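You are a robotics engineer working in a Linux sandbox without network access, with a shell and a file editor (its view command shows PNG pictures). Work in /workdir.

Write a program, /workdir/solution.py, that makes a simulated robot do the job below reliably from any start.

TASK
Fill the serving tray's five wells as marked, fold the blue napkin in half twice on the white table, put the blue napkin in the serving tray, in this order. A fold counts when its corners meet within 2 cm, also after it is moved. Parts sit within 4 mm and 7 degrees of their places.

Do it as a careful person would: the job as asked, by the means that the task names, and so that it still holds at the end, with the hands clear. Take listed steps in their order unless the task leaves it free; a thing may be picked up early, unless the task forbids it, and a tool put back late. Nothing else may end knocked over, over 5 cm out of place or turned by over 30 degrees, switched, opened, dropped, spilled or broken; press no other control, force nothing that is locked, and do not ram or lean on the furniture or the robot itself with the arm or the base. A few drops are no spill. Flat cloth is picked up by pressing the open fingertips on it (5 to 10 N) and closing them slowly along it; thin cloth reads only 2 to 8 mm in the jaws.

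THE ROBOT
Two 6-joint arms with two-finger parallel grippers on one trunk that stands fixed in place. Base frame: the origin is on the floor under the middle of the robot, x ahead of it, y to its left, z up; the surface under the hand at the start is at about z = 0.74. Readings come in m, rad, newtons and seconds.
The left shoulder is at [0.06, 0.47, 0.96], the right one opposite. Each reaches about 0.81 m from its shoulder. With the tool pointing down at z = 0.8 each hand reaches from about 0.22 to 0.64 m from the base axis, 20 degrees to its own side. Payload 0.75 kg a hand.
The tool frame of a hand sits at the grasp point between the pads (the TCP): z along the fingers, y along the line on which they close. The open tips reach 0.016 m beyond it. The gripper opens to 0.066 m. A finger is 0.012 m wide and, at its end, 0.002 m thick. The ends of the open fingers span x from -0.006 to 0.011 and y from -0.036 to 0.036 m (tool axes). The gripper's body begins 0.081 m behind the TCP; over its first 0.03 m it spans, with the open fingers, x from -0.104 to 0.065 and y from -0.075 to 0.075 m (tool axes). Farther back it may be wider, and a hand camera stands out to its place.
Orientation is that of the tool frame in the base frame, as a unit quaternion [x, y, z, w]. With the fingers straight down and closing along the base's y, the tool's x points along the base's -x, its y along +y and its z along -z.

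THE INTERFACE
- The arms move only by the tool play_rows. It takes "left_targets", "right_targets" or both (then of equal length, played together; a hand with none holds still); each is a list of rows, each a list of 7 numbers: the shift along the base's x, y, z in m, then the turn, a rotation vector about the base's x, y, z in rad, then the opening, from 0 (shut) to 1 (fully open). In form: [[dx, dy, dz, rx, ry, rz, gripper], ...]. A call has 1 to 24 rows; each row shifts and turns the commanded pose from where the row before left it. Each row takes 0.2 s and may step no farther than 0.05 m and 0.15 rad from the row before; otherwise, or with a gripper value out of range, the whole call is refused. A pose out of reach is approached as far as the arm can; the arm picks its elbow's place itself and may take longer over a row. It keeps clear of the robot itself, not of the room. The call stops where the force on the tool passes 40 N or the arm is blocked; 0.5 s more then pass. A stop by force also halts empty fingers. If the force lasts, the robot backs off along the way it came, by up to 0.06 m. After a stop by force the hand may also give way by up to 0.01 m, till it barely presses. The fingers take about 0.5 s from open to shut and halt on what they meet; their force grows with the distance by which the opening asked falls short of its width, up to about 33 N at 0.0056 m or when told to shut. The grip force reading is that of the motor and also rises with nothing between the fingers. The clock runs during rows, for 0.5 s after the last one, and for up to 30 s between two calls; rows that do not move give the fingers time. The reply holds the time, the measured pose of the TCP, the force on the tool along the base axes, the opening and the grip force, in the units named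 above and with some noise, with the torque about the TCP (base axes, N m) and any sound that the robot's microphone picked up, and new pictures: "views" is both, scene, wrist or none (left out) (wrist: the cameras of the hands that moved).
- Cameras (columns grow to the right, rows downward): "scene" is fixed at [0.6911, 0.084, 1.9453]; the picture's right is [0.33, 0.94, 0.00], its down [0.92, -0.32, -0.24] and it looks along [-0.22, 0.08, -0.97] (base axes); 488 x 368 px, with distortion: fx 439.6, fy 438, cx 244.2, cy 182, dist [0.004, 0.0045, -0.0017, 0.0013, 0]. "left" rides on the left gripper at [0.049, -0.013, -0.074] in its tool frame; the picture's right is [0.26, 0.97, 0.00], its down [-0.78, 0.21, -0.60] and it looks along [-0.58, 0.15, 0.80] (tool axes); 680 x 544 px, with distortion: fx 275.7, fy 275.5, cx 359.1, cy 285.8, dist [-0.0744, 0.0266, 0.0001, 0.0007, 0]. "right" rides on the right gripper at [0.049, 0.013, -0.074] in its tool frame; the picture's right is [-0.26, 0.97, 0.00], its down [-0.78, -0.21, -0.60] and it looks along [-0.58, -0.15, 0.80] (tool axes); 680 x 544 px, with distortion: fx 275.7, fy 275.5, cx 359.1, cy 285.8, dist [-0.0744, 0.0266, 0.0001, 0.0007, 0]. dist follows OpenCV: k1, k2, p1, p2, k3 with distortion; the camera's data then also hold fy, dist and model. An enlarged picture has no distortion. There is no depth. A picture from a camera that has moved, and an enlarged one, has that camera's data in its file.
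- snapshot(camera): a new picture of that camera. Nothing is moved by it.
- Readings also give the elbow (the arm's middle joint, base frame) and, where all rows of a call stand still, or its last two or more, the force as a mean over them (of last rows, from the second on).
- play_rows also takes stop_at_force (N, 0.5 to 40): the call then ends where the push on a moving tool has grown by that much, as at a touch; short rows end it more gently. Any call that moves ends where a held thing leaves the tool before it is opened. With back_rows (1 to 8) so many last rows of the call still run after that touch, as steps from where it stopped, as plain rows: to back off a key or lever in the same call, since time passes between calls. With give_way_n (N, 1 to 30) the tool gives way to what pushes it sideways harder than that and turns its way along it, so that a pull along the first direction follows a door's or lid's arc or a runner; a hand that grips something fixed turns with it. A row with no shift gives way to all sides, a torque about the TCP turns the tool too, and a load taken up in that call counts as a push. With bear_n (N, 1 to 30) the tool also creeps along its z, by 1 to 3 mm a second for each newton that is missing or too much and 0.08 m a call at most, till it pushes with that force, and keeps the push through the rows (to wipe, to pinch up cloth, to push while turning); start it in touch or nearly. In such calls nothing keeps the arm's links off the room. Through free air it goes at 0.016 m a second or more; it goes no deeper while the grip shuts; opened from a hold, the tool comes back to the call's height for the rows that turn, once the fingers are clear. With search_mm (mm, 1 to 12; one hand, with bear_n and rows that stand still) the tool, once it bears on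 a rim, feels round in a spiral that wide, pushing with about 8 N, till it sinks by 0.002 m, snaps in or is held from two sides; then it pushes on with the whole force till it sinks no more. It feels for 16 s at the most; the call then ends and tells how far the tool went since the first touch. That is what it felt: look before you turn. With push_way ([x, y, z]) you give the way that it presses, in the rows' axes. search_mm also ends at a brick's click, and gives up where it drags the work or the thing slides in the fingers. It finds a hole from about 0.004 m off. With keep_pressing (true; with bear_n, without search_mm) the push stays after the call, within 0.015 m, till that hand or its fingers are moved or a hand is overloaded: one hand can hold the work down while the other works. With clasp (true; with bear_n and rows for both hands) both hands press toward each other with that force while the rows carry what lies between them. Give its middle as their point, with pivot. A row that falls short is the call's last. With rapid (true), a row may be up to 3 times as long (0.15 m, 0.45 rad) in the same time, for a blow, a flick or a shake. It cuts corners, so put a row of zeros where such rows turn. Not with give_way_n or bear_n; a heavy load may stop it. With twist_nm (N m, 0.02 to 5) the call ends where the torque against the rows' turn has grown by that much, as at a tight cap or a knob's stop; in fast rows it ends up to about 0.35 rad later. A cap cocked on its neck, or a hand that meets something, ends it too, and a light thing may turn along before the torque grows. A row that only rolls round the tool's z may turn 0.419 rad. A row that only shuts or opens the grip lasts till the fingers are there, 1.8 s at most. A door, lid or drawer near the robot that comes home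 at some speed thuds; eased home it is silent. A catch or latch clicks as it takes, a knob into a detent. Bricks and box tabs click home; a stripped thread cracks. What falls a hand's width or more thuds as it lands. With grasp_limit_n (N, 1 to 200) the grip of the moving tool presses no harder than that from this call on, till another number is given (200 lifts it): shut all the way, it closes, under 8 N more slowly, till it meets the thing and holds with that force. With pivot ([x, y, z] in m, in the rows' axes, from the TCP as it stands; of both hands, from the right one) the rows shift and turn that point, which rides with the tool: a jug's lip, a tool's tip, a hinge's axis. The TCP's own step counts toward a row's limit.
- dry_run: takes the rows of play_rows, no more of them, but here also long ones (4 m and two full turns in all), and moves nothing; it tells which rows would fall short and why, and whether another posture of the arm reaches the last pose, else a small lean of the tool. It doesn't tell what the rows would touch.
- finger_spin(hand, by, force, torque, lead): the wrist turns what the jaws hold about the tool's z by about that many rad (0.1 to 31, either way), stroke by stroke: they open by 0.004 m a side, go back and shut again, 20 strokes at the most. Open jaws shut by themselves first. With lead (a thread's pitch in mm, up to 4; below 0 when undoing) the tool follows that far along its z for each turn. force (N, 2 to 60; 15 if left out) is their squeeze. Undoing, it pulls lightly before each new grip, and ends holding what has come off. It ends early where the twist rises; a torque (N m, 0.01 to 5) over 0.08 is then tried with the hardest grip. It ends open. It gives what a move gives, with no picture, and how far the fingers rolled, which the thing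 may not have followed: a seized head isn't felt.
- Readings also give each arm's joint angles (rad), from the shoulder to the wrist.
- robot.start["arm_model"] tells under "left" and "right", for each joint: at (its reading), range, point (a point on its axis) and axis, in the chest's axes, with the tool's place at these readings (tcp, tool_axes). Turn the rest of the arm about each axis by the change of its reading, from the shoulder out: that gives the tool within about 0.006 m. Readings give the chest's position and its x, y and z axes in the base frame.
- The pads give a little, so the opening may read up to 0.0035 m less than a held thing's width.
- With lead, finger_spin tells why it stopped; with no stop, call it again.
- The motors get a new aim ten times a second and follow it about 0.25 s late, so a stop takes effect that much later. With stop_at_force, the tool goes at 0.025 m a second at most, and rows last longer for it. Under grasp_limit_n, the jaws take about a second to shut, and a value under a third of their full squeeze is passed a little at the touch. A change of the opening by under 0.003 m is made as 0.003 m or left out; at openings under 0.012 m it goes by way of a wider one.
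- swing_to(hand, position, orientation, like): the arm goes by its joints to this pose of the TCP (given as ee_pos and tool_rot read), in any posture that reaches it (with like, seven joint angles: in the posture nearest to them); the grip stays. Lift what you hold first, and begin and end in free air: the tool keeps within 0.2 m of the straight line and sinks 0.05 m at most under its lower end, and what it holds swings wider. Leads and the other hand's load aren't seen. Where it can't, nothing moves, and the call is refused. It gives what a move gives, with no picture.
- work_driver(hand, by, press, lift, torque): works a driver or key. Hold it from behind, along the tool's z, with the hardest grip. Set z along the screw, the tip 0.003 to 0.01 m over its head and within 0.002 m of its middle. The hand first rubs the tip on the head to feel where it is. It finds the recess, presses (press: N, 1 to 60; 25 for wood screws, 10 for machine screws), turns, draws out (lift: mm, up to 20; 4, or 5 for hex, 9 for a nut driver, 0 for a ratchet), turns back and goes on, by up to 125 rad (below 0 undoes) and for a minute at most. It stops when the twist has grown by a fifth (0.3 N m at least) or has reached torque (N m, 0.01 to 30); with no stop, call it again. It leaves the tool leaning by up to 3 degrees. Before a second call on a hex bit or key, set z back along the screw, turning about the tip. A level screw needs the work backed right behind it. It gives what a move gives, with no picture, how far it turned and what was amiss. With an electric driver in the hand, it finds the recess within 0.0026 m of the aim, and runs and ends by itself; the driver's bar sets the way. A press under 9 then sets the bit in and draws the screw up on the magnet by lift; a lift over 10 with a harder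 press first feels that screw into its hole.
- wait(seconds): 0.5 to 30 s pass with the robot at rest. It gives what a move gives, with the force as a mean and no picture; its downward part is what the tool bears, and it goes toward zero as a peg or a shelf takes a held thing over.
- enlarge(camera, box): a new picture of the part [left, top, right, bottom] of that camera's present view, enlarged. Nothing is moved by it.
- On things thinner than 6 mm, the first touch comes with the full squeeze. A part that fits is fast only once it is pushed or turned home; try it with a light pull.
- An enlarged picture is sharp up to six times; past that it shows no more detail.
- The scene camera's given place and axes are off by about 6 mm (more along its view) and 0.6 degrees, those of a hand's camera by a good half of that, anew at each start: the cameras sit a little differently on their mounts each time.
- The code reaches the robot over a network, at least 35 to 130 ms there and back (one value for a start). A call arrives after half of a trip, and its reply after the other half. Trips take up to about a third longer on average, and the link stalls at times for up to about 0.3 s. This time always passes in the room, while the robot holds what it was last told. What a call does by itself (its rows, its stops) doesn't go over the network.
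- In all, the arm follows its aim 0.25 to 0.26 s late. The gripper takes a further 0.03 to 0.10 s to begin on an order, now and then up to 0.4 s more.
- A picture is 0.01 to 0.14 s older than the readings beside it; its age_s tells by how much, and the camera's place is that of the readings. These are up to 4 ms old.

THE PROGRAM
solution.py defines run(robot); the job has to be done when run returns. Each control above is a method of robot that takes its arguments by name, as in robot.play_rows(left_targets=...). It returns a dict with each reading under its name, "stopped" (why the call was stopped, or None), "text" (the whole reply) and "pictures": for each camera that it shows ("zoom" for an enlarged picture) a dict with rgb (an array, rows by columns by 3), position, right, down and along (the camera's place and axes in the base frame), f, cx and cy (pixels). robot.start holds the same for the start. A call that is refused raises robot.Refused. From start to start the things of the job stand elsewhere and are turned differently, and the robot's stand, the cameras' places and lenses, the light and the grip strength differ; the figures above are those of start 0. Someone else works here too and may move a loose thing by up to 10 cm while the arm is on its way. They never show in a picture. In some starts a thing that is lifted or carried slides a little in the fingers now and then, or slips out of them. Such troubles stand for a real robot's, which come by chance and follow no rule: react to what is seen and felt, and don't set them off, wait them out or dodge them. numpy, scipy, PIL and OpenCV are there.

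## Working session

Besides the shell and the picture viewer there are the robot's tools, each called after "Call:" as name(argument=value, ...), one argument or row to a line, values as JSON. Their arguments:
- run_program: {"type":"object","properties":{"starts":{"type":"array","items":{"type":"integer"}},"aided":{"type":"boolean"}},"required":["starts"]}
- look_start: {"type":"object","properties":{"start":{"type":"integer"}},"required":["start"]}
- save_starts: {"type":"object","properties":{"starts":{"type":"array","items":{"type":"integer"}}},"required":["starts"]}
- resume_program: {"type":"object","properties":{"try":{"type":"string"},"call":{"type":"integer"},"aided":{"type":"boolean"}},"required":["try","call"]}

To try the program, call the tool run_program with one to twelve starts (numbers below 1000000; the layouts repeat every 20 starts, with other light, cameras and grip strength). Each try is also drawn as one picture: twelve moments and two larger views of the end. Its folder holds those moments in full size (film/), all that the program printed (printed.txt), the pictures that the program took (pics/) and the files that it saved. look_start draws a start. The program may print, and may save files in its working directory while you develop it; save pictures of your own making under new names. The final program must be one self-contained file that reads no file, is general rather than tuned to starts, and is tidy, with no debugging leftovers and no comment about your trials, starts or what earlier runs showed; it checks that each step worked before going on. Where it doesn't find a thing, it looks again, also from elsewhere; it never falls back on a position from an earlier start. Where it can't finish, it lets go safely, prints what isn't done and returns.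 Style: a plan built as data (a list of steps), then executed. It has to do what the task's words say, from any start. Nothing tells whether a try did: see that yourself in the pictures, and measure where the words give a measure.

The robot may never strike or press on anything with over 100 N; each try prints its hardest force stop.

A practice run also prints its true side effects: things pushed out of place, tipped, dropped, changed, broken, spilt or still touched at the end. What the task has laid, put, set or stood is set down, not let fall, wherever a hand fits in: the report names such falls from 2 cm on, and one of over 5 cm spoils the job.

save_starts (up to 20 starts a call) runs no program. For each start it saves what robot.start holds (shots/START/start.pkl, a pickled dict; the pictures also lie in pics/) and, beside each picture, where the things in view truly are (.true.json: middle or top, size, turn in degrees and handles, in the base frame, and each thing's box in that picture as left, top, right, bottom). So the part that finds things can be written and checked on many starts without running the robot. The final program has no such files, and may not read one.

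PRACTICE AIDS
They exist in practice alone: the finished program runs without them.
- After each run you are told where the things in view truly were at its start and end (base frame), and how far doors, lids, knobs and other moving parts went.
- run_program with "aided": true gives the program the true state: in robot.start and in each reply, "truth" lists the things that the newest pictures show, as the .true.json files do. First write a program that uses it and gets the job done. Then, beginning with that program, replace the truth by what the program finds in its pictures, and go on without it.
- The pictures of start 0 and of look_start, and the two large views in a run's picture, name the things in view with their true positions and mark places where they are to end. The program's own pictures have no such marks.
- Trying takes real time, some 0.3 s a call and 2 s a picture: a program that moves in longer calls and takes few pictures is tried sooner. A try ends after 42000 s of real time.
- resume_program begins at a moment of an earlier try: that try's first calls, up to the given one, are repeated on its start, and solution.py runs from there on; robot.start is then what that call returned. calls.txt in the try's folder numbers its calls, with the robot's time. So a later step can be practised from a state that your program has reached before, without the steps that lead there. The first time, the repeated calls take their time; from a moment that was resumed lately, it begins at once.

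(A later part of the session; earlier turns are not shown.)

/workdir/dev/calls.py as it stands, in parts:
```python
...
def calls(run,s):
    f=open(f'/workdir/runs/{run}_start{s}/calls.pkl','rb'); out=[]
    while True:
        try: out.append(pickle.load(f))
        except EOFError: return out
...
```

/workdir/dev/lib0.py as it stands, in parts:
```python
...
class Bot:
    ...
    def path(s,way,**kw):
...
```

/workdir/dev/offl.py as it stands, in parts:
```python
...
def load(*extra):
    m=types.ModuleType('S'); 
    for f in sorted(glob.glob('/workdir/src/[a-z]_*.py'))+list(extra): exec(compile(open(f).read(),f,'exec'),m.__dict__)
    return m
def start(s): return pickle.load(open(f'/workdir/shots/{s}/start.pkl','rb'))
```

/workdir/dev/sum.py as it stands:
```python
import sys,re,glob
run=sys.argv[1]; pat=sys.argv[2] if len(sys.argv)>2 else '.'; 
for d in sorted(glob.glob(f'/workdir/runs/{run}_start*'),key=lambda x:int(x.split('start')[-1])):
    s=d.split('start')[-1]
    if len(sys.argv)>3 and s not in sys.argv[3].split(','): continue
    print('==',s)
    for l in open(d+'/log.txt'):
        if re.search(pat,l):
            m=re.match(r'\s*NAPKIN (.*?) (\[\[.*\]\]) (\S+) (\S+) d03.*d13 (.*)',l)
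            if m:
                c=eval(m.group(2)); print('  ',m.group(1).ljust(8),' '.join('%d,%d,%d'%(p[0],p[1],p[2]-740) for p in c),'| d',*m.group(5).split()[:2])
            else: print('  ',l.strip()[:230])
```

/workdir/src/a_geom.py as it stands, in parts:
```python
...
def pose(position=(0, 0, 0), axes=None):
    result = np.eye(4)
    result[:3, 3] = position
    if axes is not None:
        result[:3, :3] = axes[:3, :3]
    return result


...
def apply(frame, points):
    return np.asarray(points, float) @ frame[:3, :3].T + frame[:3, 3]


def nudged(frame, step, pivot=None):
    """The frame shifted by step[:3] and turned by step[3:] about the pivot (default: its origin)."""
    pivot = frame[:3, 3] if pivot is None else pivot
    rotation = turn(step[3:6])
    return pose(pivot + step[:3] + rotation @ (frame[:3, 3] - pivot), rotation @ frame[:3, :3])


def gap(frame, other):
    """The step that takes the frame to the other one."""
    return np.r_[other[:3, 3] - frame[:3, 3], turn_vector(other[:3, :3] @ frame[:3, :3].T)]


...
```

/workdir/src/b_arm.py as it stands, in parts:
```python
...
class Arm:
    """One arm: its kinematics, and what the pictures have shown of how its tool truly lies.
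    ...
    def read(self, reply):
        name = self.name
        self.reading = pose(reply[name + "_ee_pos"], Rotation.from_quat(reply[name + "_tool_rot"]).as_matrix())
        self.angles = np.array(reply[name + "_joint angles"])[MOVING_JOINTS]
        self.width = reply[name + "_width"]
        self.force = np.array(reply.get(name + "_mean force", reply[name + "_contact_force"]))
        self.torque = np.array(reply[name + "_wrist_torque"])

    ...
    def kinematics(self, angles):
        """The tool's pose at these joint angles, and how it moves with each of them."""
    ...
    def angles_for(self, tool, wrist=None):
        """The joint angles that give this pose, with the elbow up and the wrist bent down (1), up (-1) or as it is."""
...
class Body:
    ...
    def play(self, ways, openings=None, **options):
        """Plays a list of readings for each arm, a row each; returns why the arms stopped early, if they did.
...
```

Call:
run_program(
  starts=[1,2,3,5],
)

```text
start 1: the program ran to its end; ended at 94 s after 70 calls; force stops 0; side effects: none; picture: runs/026_start1/film.png
truly, at the start (base frame, m): serving tray middle [0.503, 0.396, 0.756], turned -98.0 degrees; juice glass middle [0.481, 0.313, 0.786], turned -98.0 degrees; green dip pot middle [0.393, 0.371, 0.769], turned -98.0 degrees; yellow butter pot middle [0.407, 0.47, 0.767], turned -98.0 degrees; white salt shaker middle [0.506, 0.492, 0.773], turned -98.0 degrees; black pepper shaker middle [0.494, 0.407, 0.773], turned -98.0 degrees; blue napkin middle [0.485, -0.081, 0.74], its own corners [[0.329, 0.131, 0.741], [0.28, -0.227, 0.741], [0.633, -0.286, 0.741], [0.685, 0.074, 0.741]], 100% lying open; white table top [0.52, 0.13, 0.74], turned -90.0 degrees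; serving tray top [0.462, 0.402, 0.746], turned -98.0 degrees
truly, at the end (base frame, m): serving tray middle [0.503, 0.396, 0.756], turned -98.0 degrees; juice glass middle [0.481, 0.313, 0.786], turned -98.0 degrees; green dip pot middle [0.393, 0.371, 0.769], turned -98.0 degrees; yellow butter pot middle [0.407, 0.47, 0.767], turned -98.0 degrees; white salt shaker middle [0.506, 0.492, 0.773], turned -98.0 degrees; black pepper shaker middle [0.494, 0.407, 0.773], turned -98.0 degrees; blue napkin middle [0.482, -0.085, 0.74], its own corners [[0.331, 0.131, 0.741], [0.276, -0.227, 0.741], [0.626, -0.29, 0.741], [0.685, 0.065, 0.741]], 100% lying open; white table top [0.52, 0.13, 0.74], turned -90.0 degrees; serving tray top [0.462, 0.402, 0.746], turned -98.0 degrees

start 2: the program ran to its end; ended at 94 s after 70 calls; force stops 0; side effects: none; picture: runs/026_start2/film.png
truly, at the start (base frame, m): serving tray middle [0.565, 0.343, 0.756], turned -88.0 degrees; juice glass middle [0.557, 0.258, 0.786], turned -88.0 degrees; green dip pot middle [0.461, 0.3, 0.769], turned -88.0 degrees; yellow butter pot middle [0.458, 0.4, 0.767], turned -88.0 degrees; white salt shaker middle [0.552, 0.438, 0.773], turned -88.0 degrees; black pepper shaker middle [0.554, 0.353, 0.773], turned -88.0 degrees; blue napkin middle [0.442, -0.074, 0.74], its own corners [[0.27, 0.125, 0.741], [0.247, -0.237, 0.741], [0.606, -0.266, 0.741], [0.628, 0.096, 0.741]], 100% lying open; white table top [0.52, 0.13, 0.74], turned -90.0 degrees; serving tray top [0.523, 0.342, 0.746], turned -88.0 degrees
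truly, at the end (base frame, m): serving tray middle [0.565, 0.343, 0.756], turned -88.0 degrees; juice glass middle [0.557, 0.258, 0.786], turned -88.0 degrees; green dip pot middle [0.461, 0.3, 0.769], turned -88.0 degrees; yellow butter pot middle [0.458, 0.4, 0.767], turned -88.0 degrees; white salt shaker middle [0.552, 0.438, 0.773], turned -88.0 degrees; black pepper shaker middle [0.554, 0.353, 0.773], turned -88.0 degrees; blue napkin middle [0.441, -0.076, 0.74], its own corners [[0.27, 0.125, 0.741], [0.247, -0.237, 0.741], [0.602, -0.268, 0.741], [0.629, 0.092, 0.741]], 100% lying open; white table top [0.52, 0.13, 0.74], turned -90.0 degrees; serving tray top [0.523, 0.342, 0.746], turned -88.0 degrees; white dripper middle [0.355, -0.453, 0.76], turned 0.0 degrees; sauce caddy middle [0.475, -0.535, 0.758], turned -90.0 degrees; white dripper middle [0.355, -0.501, 0.76], turned 0.0 degrees; dripper stand middle [0.355, -0.525, 0.748], turned -90.0 degrees

start 3: the program ran to its end; ended at 96 s after 70 calls; force stops 0; side effects: none; picture: runs/026_start3/film.png
truly, at the start (base frame, m): serving tray middle [0.558, 0.372, 0.756], turned -77.0 degrees; juice glass middle [0.567, 0.287, 0.786], turned -77.0 degrees; green dip pot middle [0.464, 0.31, 0.769], turned -77.0 degrees; yellow butter pot middle [0.442, 0.408, 0.767], turned -77.0 degrees; white salt shaker middle [0.527, 0.463, 0.773], turned -77.0 degrees; black pepper shaker middle [0.546, 0.38, 0.773], turned -77.0 degrees; blue napkin middle [0.495, -0.02, 0.74], its own corners [[0.311, 0.169, 0.741], [0.309, -0.194, 0.741], [0.67, -0.203, 0.741], [0.672, 0.161, 0.741]], 100% lying open; white table top [0.57, 0.13, 0.74], turned -90.0 degrees; serving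 tray top [0.517, 0.363, 0.746], turned -77.0 degrees
truly, at the end (base frame, m): serving tray middle [0.558, 0.372, 0.756], turned -77.0 degrees; juice glass middle [0.567, 0.287, 0.786], turned -77.0 degrees; green dip pot middle [0.464, 0.31, 0.769], turned -77.0 degrees; yellow butter pot middle [0.442, 0.408, 0.767], turned -77.0 degrees; white salt shaker middle [0.527, 0.463, 0.773], turned -77.0 degrees; black pepper shaker middle [0.546, 0.38, 0.773], turned -77.0 degrees; blue napkin middle [0.493, -0.024, 0.74], its own corners [[0.311, 0.167, 0.741], [0.309, -0.197, 0.741], [0.664, -0.208, 0.741], [0.671, 0.155, 0.741]], 100% lying open; white table top [0.57, 0.13, 0.74], turned -90.0 degrees; serving tray top [0.517, 0.363, 0.746], turned -77.0 degrees; white dripper middle [0.405, -0.453, 0.76], turned 0.0 degrees; red screw cap middle [0.33, -0.428, 0.757], turned 0.0 degrees; white dripper middle [0.405, -0.501, 0.76], turned 0.0 degrees; sauce caddy middle [0.525, -0.535, 0.758], turned -90.0 degrees; dripper stand middle [0.405, -0.525, 0.748], turned -90.0 degrees; yellow screw cap middle [0.33, -0.493, 0.757], turned 0.0 degrees; white dripper middle [0.405, -0.549, 0.76], turned 0.0 degrees

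start 5: the program ran to its end; ended at 96 s after 70 calls; force stops 0; side effects: none; picture: runs/026_start5/film.png
truly, at the start (base frame, m): serving tray middle [0.476, 0.392, 0.756], turned 81.0 degrees; juice glass middle [0.499, 0.475, 0.786], turned 81.0 degrees; green dip pot middle [0.586, 0.416, 0.769], turned 81.0 degrees; yellow butter pot middle [0.57, 0.317, 0.767], turned 81.0 degrees; white salt shaker middle [0.471, 0.297, 0.773], turned 81.0 degrees; black pepper shaker middle [0.484, 0.381, 0.773], turned 81.0 degrees; blue napkin middle [0.479, -0.053, 0.74], its own corners [[0.296, 0.136, 0.741], [0.293, -0.227, 0.741], [0.653, -0.236, 0.741], [0.656, 0.127, 0.741]], 100% lying open; white table top [0.57, 0.13, 0.74], turned -90.0 degrees; serving tray top [0.517, 0.386, 0.746], turned 81.0 degrees
truly, at the end (base frame, m): serving tray middle [0.476, 0.392, 0.756], turned 81.0 degrees; juice glass middle [0.499, 0.475, 0.786], turned 81.0 degrees; green dip pot middle [0.586, 0.416, 0.769], turned 81.0 degrees; yellow butter pot middle [0.57, 0.317, 0.767], turned 81.0 degrees; white salt shaker middle [0.471, 0.297, 0.773], turned 81.0 degrees; black pepper shaker middle [0.484, 0.381, 0.773], turned 81.0 degrees; blue napkin middle [0.478, -0.055, 0.74], its own corners [[0.296, 0.136, 0.741], [0.293, -0.228, 0.741], [0.649, -0.239, 0.741], [0.656, 0.123, 0.741]], 100% lying open; white table top [0.57, 0.13, 0.74], turned -90.0 degrees; serving tray top [0.517, 0.386, 0.746], turned 81.0 degrees
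```

```bash
cd /workdir; python3 dev/sum.py 026 'TROUBLE|CRASH|Error|reach' | cut -c1-170; tail -22 runs/026_start1/log.txt | cut -c1-150
```

```text
== 1
== 2
== 3
== 5
[49] t=64.4 (149) | l [637.4 487.3 960.5] F[16.9  1.   1. ] T[ -7.   9. -10.] w66.0 | r [ 489.3 -231.5  869.6] F[-9.2 -4.3  0.1] T[14. -7.  7.] w66.0 
[50] t=67.0 (154) | l [ 245.2  553.3 1028.5] F[5.2 1.8 3.5] T[-4. -9. 11.] w66.0 
[51] t=68.7 (158) | r [ 452.  -201.3  773.8] F[ 0.2 -0.2  2.6] T[ -3.  11. -12.] w40.4 
[52] t=70.9 (167) | r [ 452.9 -200.4  757.2] F[-0.7 -0.6  4.5] T[-18.  10. -16.] w40.4 
[53] t=72.1 (173) | r [ 452.9 -200.4  757.2] F[-1.7 -1.1 10.2] T[-25.   5. -22.] w40.4 
[54] t=73.3 (179) | r [ 452.9 -200.4  757.2] F[1.  0.6 7.5] T[-10. -10. -12.] w40.4 
[55] t=74.5 (186) | r [ 452.4 -200.7  757.3] F[3.5 2.1 2.5] T[ -1. -18. -10.] w40.2 
[56] t=75.8 (193) | r [ 450.4 -202.   757.3] F[ 2.4  1.6 -0.8] T[  4. -11. -11.] w40.4 
[57] t=77.0 (200) | r [ 449.2 -203.   757.3] F[ 7.2  5.2 -3.8] T[  6. -11.  -5.] w40.4 
[58] t=78.2 (206) | r [ 448.3 -203.5  761.8] F[ 7.   4.5 -4.5] T[ 4. -6. -6.] w40.4 
[59] t=79.4 (210) | r [ 447.6 -203.9  782.9] F[ 6.2  4.5 -4.1] T[ 6. -8. -5.] w40.4 
[60] t=80.3 (212) | r [ 445.9 -205.5  796.3] F[ 0.1 -0.5 -3.7] T[ 8. -6.  5.] w40.4 
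[61] t=82.0 (216) | r [ 547.4 -126.3  767.8] F[-5.7 -4.5  3. ] T[-1. 13.  6.] w40.4 
[62] t=84.2 (225) | r [ 550.  -124.4  759. ] F[-5.2 -4.3  5.5] T[-21.  13.   2.] w40.4 
[63] t=85.4 (232) | r [ 550.  -124.3  759. ] F[-5.6 -4.3  8.5] T[-21.  14.   2.] w40.4 
[64] t=86.6 (239) | r [ 549.9 -124.4  759. ] F[1.5 0.6 5.6] T[-2. -7.  5.] w40.4 
[65] t=87.8 (245) | r [ 549.3 -124.9  759. ] F[-2.3 -2.2  3.5] T[  1. -11.   9.] w40.2 
[66] t=89.1 (252) | r [ 548.7 -125.5  758.9] F[6.1 3.6 0.7] T[ -1. -14.   7.] w40.2 
[67] t=90.3 (257) | r [ 547.2 -126.1  759. ] F[ 8.8  5.7 -1. ] T[  1. -13.   6.] w40.2 
[68] t=91.5 (264) | r [ 545.4 -127.4  759. ] F[13.   8.7 -4.3] T[ 7. -7.  7.] w40.4 
[69] t=92.7 (268) | r [ 543.2 -129.   774.5] F[ 6.1  3.7 -4.4] T[  3. -12.   4.] w40.4 
[70] t=93.6 (270) | r [ 543.7 -128.7  786.5] F[ 1.  -0.4 -4.6] T[  1. -10.   9.] w40.4 
```

```bash
cd /workdir && cat > dev/t22.py <<'EOF'
import sys; sys.path.insert(0,'dev')
import numpy as np, offl, calls, glob, re
from scipy.optimize import least_squares
S=offl.load(); np.set_printoptions(precision=2,suppress=True,linewidth=200)
def data(s,h):
    a=S.Arm(h,offl.start(s)); cmd=None; seq=[]
    for n,k,r in calls.calls('026',s)[:49]:
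        if n=='swing_to' and k['hand']==h:
            cmd=S.pose(k['position'],S.Rotation.from_quat(k['orientation']).as_matrix()); a.read(r); continue
        if n!='play_rows' or cmd is None or h+'_targets' not in k: continue
        a.read(r); corr=a.angles-a.angles_for(a.reading); way=[]
        for row in k[h+'_targets']: cmd=S.nudged(cmd,np.array(row[:6])); way.append(a.angles_for(cmd)+corr)
        J=a.kinematics(a.angles)[1]; way=np.array(way); way+=a.angles+np.linalg.solve(J,S.gap(a.reading,cmd))-way[-1]
        fr=np.eye(4); 
        # gravity-like levers: height gained by tcp / wrist per joint
        w=S.apply(a.reading,a.wrist); Jw=J[:3]+np.cross(J[3:].T,w-a.reading[:3,3]).T
        seq.append((np.degrees(way),np.degrees(a.angles),J[2],Jw[2],J))
    return seq
def predict(seq,j,p):
    q=seq[0][1][j]; out=[]
    for way,ang,g,gw,J in seq:
        sag=p[1]+p[2]*g[j]+(p[3]*gw[j] if j in(1,2) else 0); d=p[0]+p[4]*abs(g[j])
        for c in way[:,j]: q=np.clip(q,c+sag-d,c+sag+d)
        out.append(q-ang[j]); q=ang[j]
    return np.array(out)[1:]
ALL={(s,h):data(s,h) for s in (1,2,3,5) for h in S.HANDS}
import pickle; pickle.dump(ALL,open('dev/play.pkl','wb'))
for j in range(6):
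    print('joint',j)
    for key,seq in ALL.items():
        r=least_squares(lambda p:predict(seq,j,[p[0],p[1],0,0,0]),[0.4,0]); raw=np.array([x[1][j]-x[0][-1,j] for x in seq])
        print('  ',key,r.x,'rms',r.fun.std().round(3),'raw',raw.mean().round(2),raw.std().round(2))
    r=least_squares(lambda p:np.r_[np.concatenate([predict(seq,j,p) for seq in ALL.values()]),0.1*p[2:]],[0.4,0,0,0,0]); print('   all',r.x,r.fun.std().round(3))
EOF
python3 dev/t22.py
```

```text
joint 0
   (1, 'left') [0.29 0.05] rms 0.242 raw 0.09 0.36
   (1, 'right') [0.28 0.12] rms 0.145 raw 0.13 0.29
   (2, 'left') [0.27 0.06] rms 0.117 raw 0.12 0.27
   (2, 'right') [ 0.33 -0.06] rms 0.085 raw 0.04 0.3
   (3, 'left') [0.21 0.11] rms 0.102 raw 0.13 0.22
   (3, 'right') [ 0.2  -0.05] rms 0.207 raw -0.02 0.28
   (5, 'left') [ 0.29 -0.12] rms 0.106 raw -0.12 0.27
   (5, 'right') [0.24 0.11] rms 0.159 raw 0.1 0.26
   all [0.27 0.03 0.   0.   0.  ] 0.173
joint 1
   (1, 'left') [0.78 1.07] rms 0.371 raw 1.08 0.77
   (1, 'right') [0.77 1.15] rms 0.249 raw 1.29 0.65
   (2, 'left') [0.77 1.09] rms 0.281 raw 1.0 0.72
   (2, 'right') [0.62 0.88] rms 0.183 raw 0.86 0.56
   (3, 'left') [0.71 1.04] rms 0.236 raw 0.92 0.67
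   (3, 'right') [0.69 1.06] rms 0.375 raw 0.84 0.72
   (5, 'left') [0.81 1.33] rms 0.344 raw 1.01 0.71
   (5, 'right') [0.75 1.15] rms 0.261 raw 1.33 0.67
   all [ 0.1  -0.29 -0.49 -2.62  1.42] 0.199
joint 2
   (1, 'left') [0.72 0.58] rms 0.389 raw 0.52 0.78
   (1, 'right') [0.47 0.26] rms 0.385 raw 0.14 0.56
   (2, 'left') [0.59 0.5 ] rms 0.266 raw 0.5 0.6
   (2, 'right') [0.56 0.63] rms 0.235 raw 0.49 0.54
   (3, 'left') [0.57 0.77] rms 0.312 raw 0.79 0.6
   (3, 'right') [0.51 0.45] rms 0.337 raw 0.59 0.59
   (5, 'left') [0.71 0.21] rms 0.408 raw 0.44 0.69
   (5, 'right') [0.66 0.53] rms 0.282 raw 0.51 0.63
   all [ 0.28  0.47  0.51 -0.57  1.05] 0.366
joint 3
   (1, 'left') [0.17 0.04] rms 0.115 raw 0.0 0.18
   (1, 'right') [ 0.1  -0.04] rms 0.134 raw -0.03 0.16
   (2, 'left') [ 0.16 -0.04] rms 0.137 raw 0.0 0.19
   (2, 'right') [ 0.1  -0.04] rms 0.132 raw -0.01 0.16
   (3, 'left') [ 0.09 -0.07] rms 0.118 raw -0.05 0.14
   (3, 'right') [ 0.13 -0.02] rms 0.123 raw -0.02 0.17
   (5, 'left') [0.17 0.03] rms 0.111 raw 0.05 0.19
   (5, 'right') [ 0.19 -0.08] rms 0.123 raw -0.09 0.21
   all [ 0.14 -0.03 -0.37  0.    0.32] 0.133
joint 4
   (1, 'left') [0.15 0.18] rms 0.335 raw 0.19 0.37
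   (1, 'right') [0.21 0.24] rms 0.303 raw 0.27 0.36
   (2, 'left') [0.13 0.13] rms 0.225 raw 0.14 0.26
   (2, 'right') [ 0.14 -0.07] rms 0.219 raw -0.06 0.25
   (3, 'left') [ 0.14 -0.11] rms 0.289 raw -0.1 0.31
   (3, 'right') [0.06 0.15] rms 0.264 raw 0.13 0.27
   (5, 'left') [0.22 0.03] rms 0.325 raw 0.01 0.38
   (5, 'right') [ 0.26 -0.01] rms 0.213 raw -0.06 0.32
   all [ 0.19  0.04 -2.31  0.   -0.51] 0.296
joint 5
   (1, 'left') [0.27 0.02] rms 0.24 raw 0.09 0.34
   (1, 'right') [0.35 0.08] rms 0.187 raw 0.1 0.35
   (2, 'left') [0.39 0.01] rms 0.179 raw 0.01 0.39
   (2, 'right') [ 0.37 -0.07] rms 0.127 raw -0.06 0.33
   (3, 'left') [0.31 0.05] rms 0.216 raw -0.01 0.33
   (3, 'right') [ 0.36 -0.06] rms 0.245 raw -0.01 0.4
   (5, 'left') [ 0.34 -0.06] rms 0.151 raw -0.15 0.32
   (5, 'right') [0.3  0.23] rms 0.192 raw 0.2 0.33
   all [ 0.34  0.02  0.01  0.   -0.  ] 0.213
```

```bash
cd /workdir && cat > dev/t23.py <<'EOF'
import pickle, numpy as np; np.set_printoptions(precision=2,suppress=True,linewidth=220)
ALL=pickle.load(open('dev/play.pkl','rb'))
for key in ((1,'left'),(3,'right')):
    seq=ALL[key]; print(key)
    for i in range(1,25):
        way,ang,g,gw,J=seq[i]; prev=seq[i-1]
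        print(i,len(way),'cmd step',way[-1]-prev[0][-1],'moved',ang-prev[1],'q-c',ang-way[-1],'g',g[[1,2,4]])
EOF
python3 dev/t23.py
```

```text
(1, 'left')
1 1 cmd step [ 0.67 -1.68  0.77 -1.13 -0.68 -0.44] moved [ 0.29  0.06 -0.17 -1.2  -0.63 -0.63] q-c [-0.47  2.54 -0.73  0.    0.78  0.15] g [-0.54 -0.3  -0.01]
2 1 cmd step [-0.41 -0.46  0.56 -0.06 -0.13 -0.89] moved [ 0.   -0.69  0.97  0.   -0.46 -0.92] q-c [-0.06  2.32 -0.32  0.06  0.45  0.13] g [-0.54 -0.3  -0.01]
3 1 cmd step [-0.52 -1.43  2.28  0.34 -0.49 -0.09] moved [-0.11 -1.6   2.64  0.11 -1.03 -0.29] q-c [ 0.35  2.14  0.03 -0.16 -0.09 -0.06] g [-0.53 -0.3  -0.01]
4 6 cmd step [-15.52   4.09  -6.3    0.81  -2.75 -45.51] moved [-15.87   2.12  -4.64   0.57  -2.69 -44.98] q-c [-0.    0.18  1.69 -0.4  -0.03  0.47] g [-0.56 -0.32 -0.03]
5 2 cmd step [-0.42  1.51 -0.73 -0.28  0.08 -0.52] moved [ 0.    1.49 -0.69  0.   -0.17 -0.63] q-c [ 0.42  0.16  1.74 -0.11 -0.29  0.36] g [-0.56 -0.32 -0.02]
6 2 cmd step [ 0.09 -0.61  0.49  0.05 -0.26 -0.05] moved [-0.11  0.    0.    0.11 -0.23  0.  ] q-c [ 0.21  0.77  1.25 -0.05 -0.26  0.42] g [-0.56 -0.32 -0.02]
7 2 cmd step [-0.19  2.71 -4.85  0.22  2.65 -1.43] moved [-0.17  2.58 -5.27  0.46  2.92 -1.6 ] q-c [0.23 0.64 0.83 0.19 0.01 0.24] g [-0.57 -0.32 -0.02]
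8 5 cmd step [  3.44 -15.05  26.73   0.02  -3.34  26.56] moved [  2.86 -13.75  26.18  -0.34  -3.61  26.13] q-c [-0.34  1.94  0.28 -0.18 -0.26 -0.19] g [-0.48 -0.28  0.01]
9 1 cmd step [-1.35 -0.89  1.31 -0.17 -1.08 -0.9 ] moved [-0.8  -1.03  1.32  0.06 -0.92 -0.4 ] q-c [ 0.21  1.8   0.29  0.05 -0.1   0.3 ] g [-0.48 -0.28  0.01]
10 1 cmd step [ 0.18  0.52 -0.72 -0.02 -0.06  0.16] moved [-0.06 -0.11  0.06  0.11  0.    0.  ] q-c [-0.03  1.16  1.06  0.18 -0.05  0.14] g [-0.48 -0.28  0.01]
11 1 cmd step [ 0.7  -0.94  1.64  0.65 -1.2   1.14] moved [ 0.4   0.    0.63  0.11 -1.09  0.92] q-c [-0.33  2.1   0.06 -0.35  0.06 -0.09] g [-0.48 -0.28  0.  ]
12 9 cmd step [-12.13 -30.13  42.03  -0.54 -10.65 -22.79] moved [-12.43 -31.17  42.17   0.06 -10.71 -23.55] q-c [-0.63  1.06  0.2   0.25  0.   -0.84] g [-0.3  -0.26  0.  ]
13 2 cmd step [-0.33  0.47  1.71 -0.1  -1.59 -0.53] moved [ 0.   -0.11  1.72 -0.17 -1.32  0.  ] q-c [-0.3   0.47  0.2   0.18  0.28 -0.31] g [-0.3  -0.25  0.01]
14 2 cmd step [-0.02 -0.66  0.91  0.05 -0.25 -0.  ] moved [ 0.   -0.29  0.8   0.   -0.29  0.  ] q-c [-0.28  0.85  0.09  0.14  0.24 -0.31] g [-0.3  -0.25  0.01]
15 2 cmd step [ 0.9   1.59 -0.2  -1.67 -1.18  1.39] moved [ 0.63  0.8   0.11 -1.6  -1.2   1.15] q-c [-0.55  0.06  0.41  0.2   0.22 -0.56] g [-0.3  -0.25  0.01]
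16 6 cmd step [ 33.88  18.83 -25.24   1.7    5.66  -7.43] moved [ 34.38  18.79 -24.81   1.6    5.73  -6.53] q-c [-0.05  0.03  0.83  0.11  0.29  0.34] g [-0.41 -0.26  0.  ]
17 1 cmd step [ 0.15 -1.72  3.97 -0.23 -3.05  1.52] moved [ 0.   -0.11  2.29 -0.11 -2.41  0.8 ] q-c [-0.2   1.64 -0.85  0.22  0.93 -0.38] g [-0.4  -0.26  0.  ]
18 1 cmd step [ 0.44  0.33 -0.19  0.   -0.28  0.57] moved [ 0.29  0.    0.11  0.   -0.4   0.4 ] q-c [-0.36  1.31 -0.54  0.22  0.81 -0.55] g [-0.4  -0.26  0.  ]
19 1 cmd step [-0.09 -0.6   2.03  0.4  -1.53 -0.12] moved [ 0.23 -0.29  1.89  0.11 -1.49  0.4 ] q-c [-0.04  1.63 -0.69 -0.07  0.85 -0.03] g [-0.4  -0.25  0.  ]
20 4 cmd step [ -2.71 -18.73  20.14  -0.07  -0.24   1.78] moved [ -2.01 -19.6   20.57   0.    -0.8    1.78] q-c [ 0.67  0.77 -0.26  0.    0.29 -0.03] g [-0.3  -0.25  0.  ]
21 2 cmd step [-0.73 -0.87  2.59 -0.01 -1.64 -1.24] moved [-0.69 -0.52  2.23  0.   -1.09 -0.69] q-c [ 0.71  1.12 -0.62  0.01  0.84  0.52] g [-0.29 -0.24  0.01]
22 2 cmd step [-0.38  0.07  0.7   0.3  -0.84 -0.9 ] moved [-0.63 -0.11  1.09  0.29 -1.43 -0.97] q-c [ 0.46  0.94 -0.22  0.    0.25  0.44] g [-0.28 -0.24  0.  ]
23 2 cmd step [-1.17 -0.96  1.3   0.55 -0.2  -1.53] moved [-0.92 -1.2   1.49  0.4  -0.17 -1.43] q-c [ 0.71  0.69 -0.03 -0.15  0.28  0.54] g [-0.28 -0.24  0.  ]
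24 8 cmd step [ 12.79  45.4  -66.13  -1.09   5.58 -14.42] moved [ 11.92  44.75 -64.17  -0.8    5.1  -14.5 ] q-c [-0.16  0.04  1.93  0.14 -0.2   0.46] g [-0.57 -0.33 -0.05]
(3, 'right')
1 1 cmd step [-0.46  2.5  -4.03  0.72  0.92 -0.53] moved [-0.11  2.98 -5.04  0.4   1.49  0.06] q-c [ 0.39  0.91  0.49 -0.33  0.43  0.23] g [-0.61 -0.36 -0.07]
2 1 cmd step [-0.41 -0.77  1.38  0.14 -0.7  -0.12] moved [-0.52  0.    0.92  0.4  -0.97  0.  ] q-c [ 0.28  1.68  0.03 -0.07  0.16  0.34] g [-0.61 -0.36 -0.07]
3 1 cmd step [-0.64 -1.    1.13  0.38 -0.17 -0.29] moved [-0.57 -0.06  0.63  0.29  0.   -0.57] q-c [ 0.35  2.62 -0.47 -0.17  0.33  0.06] g [-0.61 -0.36 -0.06]
4 6 cmd step [10.   -9.84  3.39 -3.11 15.28 46.69] moved [  9.57 -10.31   3.95  -2.98  15.07  46.01] q-c [-0.08  2.14  0.1  -0.04  0.12 -0.62] g [-0.55 -0.33 -0.04]
5 2 cmd step [-0.84  2.84 -5.44 -0.2   3.7  -1.08] moved [-0.69  1.32 -4.76  0.    3.72 -0.34] q-c [0.06 0.62 0.78 0.15 0.14 0.11] g [-0.56 -0.33 -0.03]
6 2 cmd step [-0.27  0.48 -0.4  -0.03  0.33  0.11] moved [-0.11  0.57 -0.52  0.    0.4  -0.06] q-c [ 0.21  0.71  0.67  0.19  0.21 -0.06] g [-0.56 -0.33 -0.03]
7 2 cmd step [ 0.7   0.4  -1.39 -0.01  0.79  0.51] moved [ 0.34  0.4  -1.49 -0.11  1.09  0.17] q-c [-0.14  0.71  0.57  0.08  0.5  -0.4 ] g [-0.56 -0.33 -0.03]
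8 5 cmd step [ -5.37   6.44   6.71   0.68 -19.3  -12.49] moved [ -5.44   6.3    6.59   0.63 -19.82 -12.09] q-c [-0.22  0.58  0.45  0.03 -0.02  0.  ] g [-0.6  -0.35 -0.06]
9 1 cmd step [-0.77  1.58 -1.8  -0.37  0.26 -1.19] moved [-0.57  1.49 -1.03 -0.23  0.23 -1.32] q-c [-0.02  0.49  1.22  0.17 -0.05 -0.13] g [-0.6  -0.35 -0.05]
10 1 cmd step [-0.26  0.91 -1.88  0.14  1.23 -0.54] moved [-0.11  1.09 -2.18  0.    1.38 -0.17] q-c [0.13 0.67 0.92 0.03 0.1  0.24] g [-0.6  -0.35 -0.05]
11 1 cmd step [-0.06  1.79 -2.57 -0.59  0.53 -0.24] moved [-0.06  1.95 -2.98 -0.52  0.92 -0.4 ] q-c [0.13 0.83 0.51 0.1  0.49 0.08] g [-0.61 -0.35 -0.05]
12 10 cmd step [ -2.72 -59.12  82.29   3.02  -8.16 -45.75] moved [ -3.04 -59.13  81.36   2.69  -8.19 -45.49] q-c [-0.19  0.82 -0.42 -0.23  0.46  0.34] g [-0.25 -0.26 -0.01]
13 2 cmd step [ 2.8   1.21 -0.63 -0.21 -0.02  3.35] moved [ 2.29  0.29  0.11  0.11 -0.23  2.18] q-c [-0.7  -0.1   0.32  0.1   0.25 -0.84] g [-0.25 -0.26 -0.  ]
14 2 cmd step [-0.77  0.55 -0.85  0.06  0.79 -0.71] moved [ 0.    0.8  -0.57 -0.11  0.92  0.  ] q-c [ 0.07  0.15  0.6  -0.08  0.38 -0.13] g [-0.25 -0.25 -0.  ]
15 2 cmd step [-0.61  0.77 -1.77  1.02  0.98 -1.34] moved [-0.4   0.69 -1.32  0.74  0.23 -0.92] q-c [ 0.28  0.07  1.06 -0.35 -0.37  0.3 ] g [-0.26 -0.25 -0.  ]
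16 10 cmd step [ 15.66  58.49 -71.67  -2.39  -9.71  67.52] moved [ 15.24  59.3  -72.19  -1.83  -9.22  66.75] q-c [-0.14  0.88  0.53  0.2   0.12 -0.47] g [-0.62 -0.36 -0.08]
17 1 cmd step [-1.15 -0.49  0.99  0.51  0.63 -2.29] moved [-0.74  0.11  0.17  0.11  0.52 -1.2 ] q-c [ 0.26  1.49 -0.29 -0.19  0.01  0.62] g [-0.62 -0.36 -0.07]
18 1 cmd step [ 0.12 -1.15  2.23 -0.11 -1.36 -0.07] moved [-0.06 -0.11  2.01  0.   -0.8  -0.4 ] q-c [ 0.08  2.53 -0.52 -0.08  0.56  0.29] g [-0.61 -0.35 -0.07]
19 1 cmd step [-0.74  0.74 -0.68  0.88  0.96 -1.13] moved [-0.63  0.    0.11  0.8   0.11 -1.03] q-c [ 0.19  1.79  0.28 -0.16 -0.28  0.39] g [-0.61 -0.35 -0.07]
20 14 cmd step [ -0.59 -11.78  -3.09  -1.    16.83 -31.87] moved [ -0.69 -11.4   -2.98  -0.69  17.65 -31.97] q-c [0.09 2.16 0.39 0.16 0.53 0.29] g [-0.59 -0.36 -0.06]
21 2 cmd step [ 0.68  2.94 -5.7   0.24  3.26 -0.73] moved [ 0.4   1.03 -4.64 -0.11  2.41 -0.34] q-c [-0.18  0.25  1.44 -0.19 -0.32  0.67] g [-0.6  -0.36 -0.06]
22 2 cmd step [-0.25  0.29 -0.96  0.1   0.58 -0.33] moved [ 0.    0.52 -1.26  0.11  0.92 -0.29] q-c [ 0.07  0.48  1.14 -0.17  0.02  0.72] g [-0.6  -0.36 -0.06]
23 2 cmd step [-0.01  1.08 -0.48 -0.31 -0.4   0.63] moved [ 0.    0.97 -0.4  -0.11 -0.4   0.  ] q-c [0.08 0.37 1.22 0.02 0.03 0.09] g [-0.6  -0.36 -0.06]
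24 12 cmd step [ 22.39 -27.24  59.83   0.23 -13.19 -20.38] moved [ 22.   -26.3   58.9    0.23 -13.29 -20.4 ] q-c [-0.31  1.31  0.29  0.03 -0.07  0.07] g [-0.37 -0.24  0.  ]
```

```bash
cd /workdir && cat > dev/t23.py <<'EOF'
import pickle, numpy as np; np.set_printoptions(precision=2,suppress=True,linewidth=220)
from scipy.optimize import least_squares
ALL=pickle.load(open('dev/play.pkl','rb'))
def res(seq,p):
    q=seq[0][1].copy(); out=[]; raw=[]
    for way,ang,g,gw,J in seq:
        sag=np.array([0,p[0]*-gw[1]+p[1],p[2]*-gw[2]+p[3],0,p[4]*-g[4]+p[12],0]); d=np.array([p[5],p[6]+p[7]*-gw[1],p[8],p[9],p[10],p[11]])
        for c in way: q=np.clip(q,c+sag-d,c+sag+d)
        out.append(J@np.radians(q-ang)); raw.append(J@np.radians(way[-1]-ang)); q=ang.copy()
    w=np.r_[[1e3]*3,[57.3]*3]; return np.array(out)[1:]*w,np.array(raw)[1:]*w
W=np.r_[1,1,1,3,3,3]
r=least_squares(lambda p:np.concatenate([(res(s,p)[0]*W).ravel() for s in ALL.values()]),[2,0,1,0,1,.27,.1,1.4,.6,.14,.17,.34,0]); print(r.x)
for k,s in ALL.items():
    e,raw=res(s,r.x); print(k,'mean',e.mean(0),'std',e.std(0),'raw',raw.mean(0)[:3],raw.std(0)[:3],'lag1',np.array([np.corrcoef(e[1:,i],e[:-1,i])[0,1] for i in range(3)]))
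EOF
python3 dev/t23.py; python3 dev/sum.py 025 '^\[' 9 | cut -c1-150 | head -36; python3 dev/sum.py 025 'AT |side' 2 | cut -c1-160
```

```text
[ 3.02 -0.23  0.98  0.21  2.24  0.25  0.03  1.46  0.47  0.12  0.08  0.32  0.04]
(1, 'left') mean [ 0.75  0.34 -0.5   0.02 -0.04  0.03] std [1.28 1.64 1.33 0.13 0.16 0.18] raw [ 3.9  -0.06 12.62] [2.31 2.59 6.84] lag1 [0.38 0.05 0.55]
(1, 'right') mean [ 0.03 -0.61 -1.14  0.02  0.01 -0.04] std [1.2  1.15 1.71 0.12 0.2  0.14] raw [ 3.62  0.28 11.64] [2.22 2.32 5.5 ] lag1 [ 0.06 -0.02  0.15]
(2, 'left') mean [ 0.38  0.26 -0.06 -0.03 -0.06  0.03] std [0.8  0.91 0.94 0.13 0.18 0.18] raw [ 3.7   0.14 10.9 ] [2.12 2.33 5.37] lag1 [-0.14  0.14  0.04]
(2, 'right') mean [-0.08  0.26  0.1   0.02  0.07 -0.04] std [0.67 0.65 0.61 0.12 0.13 0.16] raw [3.41 0.91 8.83] [2.62 1.74 4.86] lag1 [0.24 0.09 0.03]
(3, 'left') mean [ 0.68  0.32  0.66 -0.05  0.02  0.04] std [1.23 0.84 0.81 0.13 0.2  0.18] raw [ 4.07 -0.44 12.06] [1.9  2.21 5.21] lag1 [-0.08  0.28  0.09]
(3, 'right') mean [-0.07  0.45 -0.38  0.01  0.01  0.  ] std [0.96 1.5  0.96 0.12 0.16 0.18] raw [ 3.88  1.53 10.8 ] [1.85 2.36 5.94] lag1 [0.55 0.41 0.17]
(5, 'left') mean [-0.78 -0.15  0.28  0.06  0.07 -0.04] std [1.23 1.   1.55 0.13 0.17 0.19] raw [ 2.71 -1.7  10.64] [2.36 1.86 4.79] lag1 [ 0.31  0.25 -0.01]
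(5, 'right') mean [ 0.04 -0.35  0.69  0.06  0.03  0.06] std [1.19 1.34 1.35 0.16 0.21 0.16] raw [ 3.83  1.04 13.29] [1.91 2.88 5.48] lag1 [0.55 0.45 0.2 ]
== 9
   [1] t=3.3 (13) | l [ 242.1  558.9 1004.5] F[5.3 1.4 1.2] T[12. -2.  7.] w66.0 | r [ 241.5 -497.4 1011.4] F[ 4.  -0.7  0.6] T[ 8. -8. -9.] w66.0
   [3] t=8.6 (41) | l [468.   50.3 832.7] F[-9.   9.3  1.4] T[ 5. 12.  5.] w47.1 | r [ 440.5 -269.7  842.8] F[-7.3 -2.5  0. ] T[ 0. -6. -4.] w48.0
   [4] t=11.4 (52) | l [466.3  52.6 765.6] F[-5.6  6.1  2. ] T[ 5.  4. -7.] w47.1 | r [ 437.4 -272.8  776.4] F[-6.8 -3.6  3.1] T[3. 6. 1.] w48.0
   [5] t=13.0 (67) | l [465.4  48.5 767.4] F[-9.   9.5  2. ] T[-1.  6. -5.] w47.1 | r [ 441.7 -269.8  769. ] F[-6.6 -2.6  2.8] T[ 3. 12.  4.] w48.0
   [6] t=14.6 (74) | l [468.1  47.1 772. ] F[-9.8 10.8  2.7] T[ 0. 10. -4.] w47.1 | r [ 444.4 -268.4  770.4] F[-0.3 -1.7  1.6] T[-2.  6.  3.] w48.0
   [7] t=17.1 (133) | l [471.   44.7 759.1] F[-9.1  9.1  5.3] T[13. 11.  0.] w47.1 | r [ 446.  -267.5  757.3] F[-3.7 -2.6  5.3] T[ 5.  4. -1.] w45.3
   [8] t=20.8 (243) | l [471.3  42.8 759.3] F[-8.1  8.2  7.1] T[-4. -5.  1.] w1.9 | r [ 446.9 -266.2  757.7] F[-0.7  0.   6.6] T[-3.  4.  3.] w5.0
   [9] t=22.0 (285) | l [464.7  48.7 775. ] F[ 0.3  0.  -5.4] T[-11.  -6.  -5.] w1.9 | r [ 440.3 -268.9  783.2] F[ 1.3  2.  -6. ] T[ 0. -6. -2.] w1.9
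   [10] t=26.2 (398) | l [575.1  44.1 945.3] F[-10.6   7.8  -0.8] T[ 0. 18.  4.] w1.9 | r [ 579.2 -264.4  939.2] F[-11.1  -3.8  -1.4] T[  1.  12. -13.
   [11] t=30.0 (472) | l [576.3  51.3 928.2] F[ 9.4 -7.7 -4.1] T[ 4. 15. -4.] w1.9 | r [ 579.6 -264.6  939.2] F[-7.9 -2.9 -0.9] T[ -1.  13. -10.] w1.9
   [12] t=31.4 (492) | l [563.4  54.2 905.1] F[ 6.2 -4.4 -4.8] T[-2. 13. -5.] w1.9
   [13] t=35.4 (551) | l [351.8  54.  771.4] F[ 1.6 -1.9  1.2] T[ 2.  5. -2.] w1.9 | r [ 363.7 -268.2  768.4] F[ 5.6  4.7 -3.8] T[-5.  8. -2.] w1.9
   [14] t=36.5 (566) | r [ 359.  -268.2  769.5] F[ 4.7  4.1 -5. ] T[ 8.  1. -2.] w1.9
   [15] t=37.4 (580) | r [ 358.3 -269.9  769.2] F[ 4.4  2.8 -4.9] T[-1. -4.  8.] w20.1
   [16] t=40.9 (632) | r [ 299.6 -396.5  980.6] F[ 2.1  1.  -1.5] T[ 6. -6.  5.] w20.1
   [18] t=43.3 (677) | l [365.8  44.6 780.3] F[ 1.  -1.9  3.9] T[12.  8.  2.] w55.5
   [19] t=45.1 (705) | l [364.4  45.5 774. ] F[-1.3  2.2  6.7] T[23. 12. -9.] w54.9
   [20] t=47.2 (747) | l [383.3  54.8 774. ] F[-8.3  5.1  7.3] T[ 2. 11.  5.] w54.9
   [21] t=50.1 (798) | l [457.5  58.5 774.3] F[-7.9  4.5  5.5] T[-3.  3.  4.] w55.2
   [22] t=52.2 (827) | l [460.8  62.9 774.6] F[-7.7  3.2  6.1] T[ 0. -2.  1.] w55.2
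   [23] t=54.2 (852) | l [460.4  76.1 757.8] F[ 5.  -3.2  0.6] T[-6.  6. -4.] w2.2
   [24] t=56.6 (883) | l [450.3  86.8 783.6] F[ 5.5 -4.  -7.2] T[ 9. 13. -4.] w2.2
   [25] t=59.1 (902) | l [453.7  93.8 836.8] F[ 0.2  0.9 -5.4] T[-8. -7. -2.] w1.9
   [26] t=61.7 (923) | l [466.5 152.9 943.3] F[ 0.9 -2.3 -4.6] T[-11.   1.  12.] w1.9
   [27] t=63.7 (940) | l [468.4  54.2 904.6] F[-10.   11.5  -0.4] T[-12.   2.  -8.] w1.9
   [29] t=67.1 (968) | l [489.4 -33.6 783.2] F[-4.7  7.6  2.9] T[ 9.  7. -3.] w1.9
   [30] t=68.7 (980) | l [487.2 -52.6 764.5] F[ 0.7 -0.7  4. ] T[12.  1.  1.] w1.9
   [31] t=70.3 (993) | l [485.3 -76.2 771.1] F[ 2.2 -1.3  2.6] T[8. 1. 1.] w45.6
   [32] t=71.9 (1005) | l [480.4 -73.3 823.3] F[ 3.5 -5.5 -4.6] T[-9. -3. -1.] w45.6
   [33] t=77.3 (1015) | l [ 262.1  498.1 1021.8] F[ 3.7 -0.2 -0.7] T[ 3. -6.  7.] w45.6
   [34] t=78.3 (1018) | l [ 238.5  558.9 1000.6] F[-2.8 -2.7 -3.5] T[ 6. -3.  5.] w45.6
   [36] t=83.5 (1032) | l [489.5   2.6 838.3] F[-9.5 12.1 -0.3] T[ -7.  -1. -10.] w39.7
   [37] t=85.0 (1035) | l [488.2   1.4 787.1] F[-6.8  7.8  3.6] T[16.  2. -4.] w39.7
   [38] t=86.2 (1041) | l [492.   -2.6 773.2] F[-10.2  11.2   3.1] T[ 6. -1. -2.] w39.7
   [39] t=88.2 (1058) | l [493.3  -4.5 763.1] F[-8.2  9.8  3.7] T[ 6. 10. -4.] w39.7
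== 2
   VARIANT {'inset': 0.03, 'beta': 0, 'x': 0.364, 'y': 0.045, 'first': -42, 'cross': 0, 'pin': 'hold', 'opening': 0.055, 'lean': 57, 'from': 0.045, 'depth': 0.0
   AT laid tip off [0. 0. 0.] corners [[152, -34, 1], [138, 331, 1], [137, 333, 1], [133, -34, 2]] top 0.779 w 1.8
   side [473.2  78.4 740. ] goal from start [104.8 -10.2 -24.9]
   AT open tip off [ 3.4 -2.1  2.4] corners [[144, -34, 1], [132, 332, 1], [131, 334, 1], [129, -33, 2]] top 0.777 w 54.9
   AT down tip off [ 4.  -2.2 -2.4] corners [[143, -33, 1], [131, 332, 1], [130, 335, 1], [129, -32, 2]] top 0.775 w 54.2
   AT turned tip off [-8.1  3.3  1.5] corners [[147, -16, 1], [108, 343, 1], [106, 347, 1], [132, -16, 2]] top 0.775 w 54.6
   AT slid tip off [-14.4  12.    4.4] corners [[146, 18, 1], [35, 358, 1], [36, 370, 1], [130, 17, 2]] top 0.773 w 54.2
   AT round tip off [-13.6  10.3   5.1] corners [[145, 20, 1], [34, 359, 1], [35, 373, 1], [130, 18, 2]] top 0.774 w 54.2
   AT shut tip off [ 9.7 -7.5 -1. ] corners [[136, 30, 1], [25, 370, 1], [25, 382, 1], [119, 27, 2]] top 0.764 w 1.8
```

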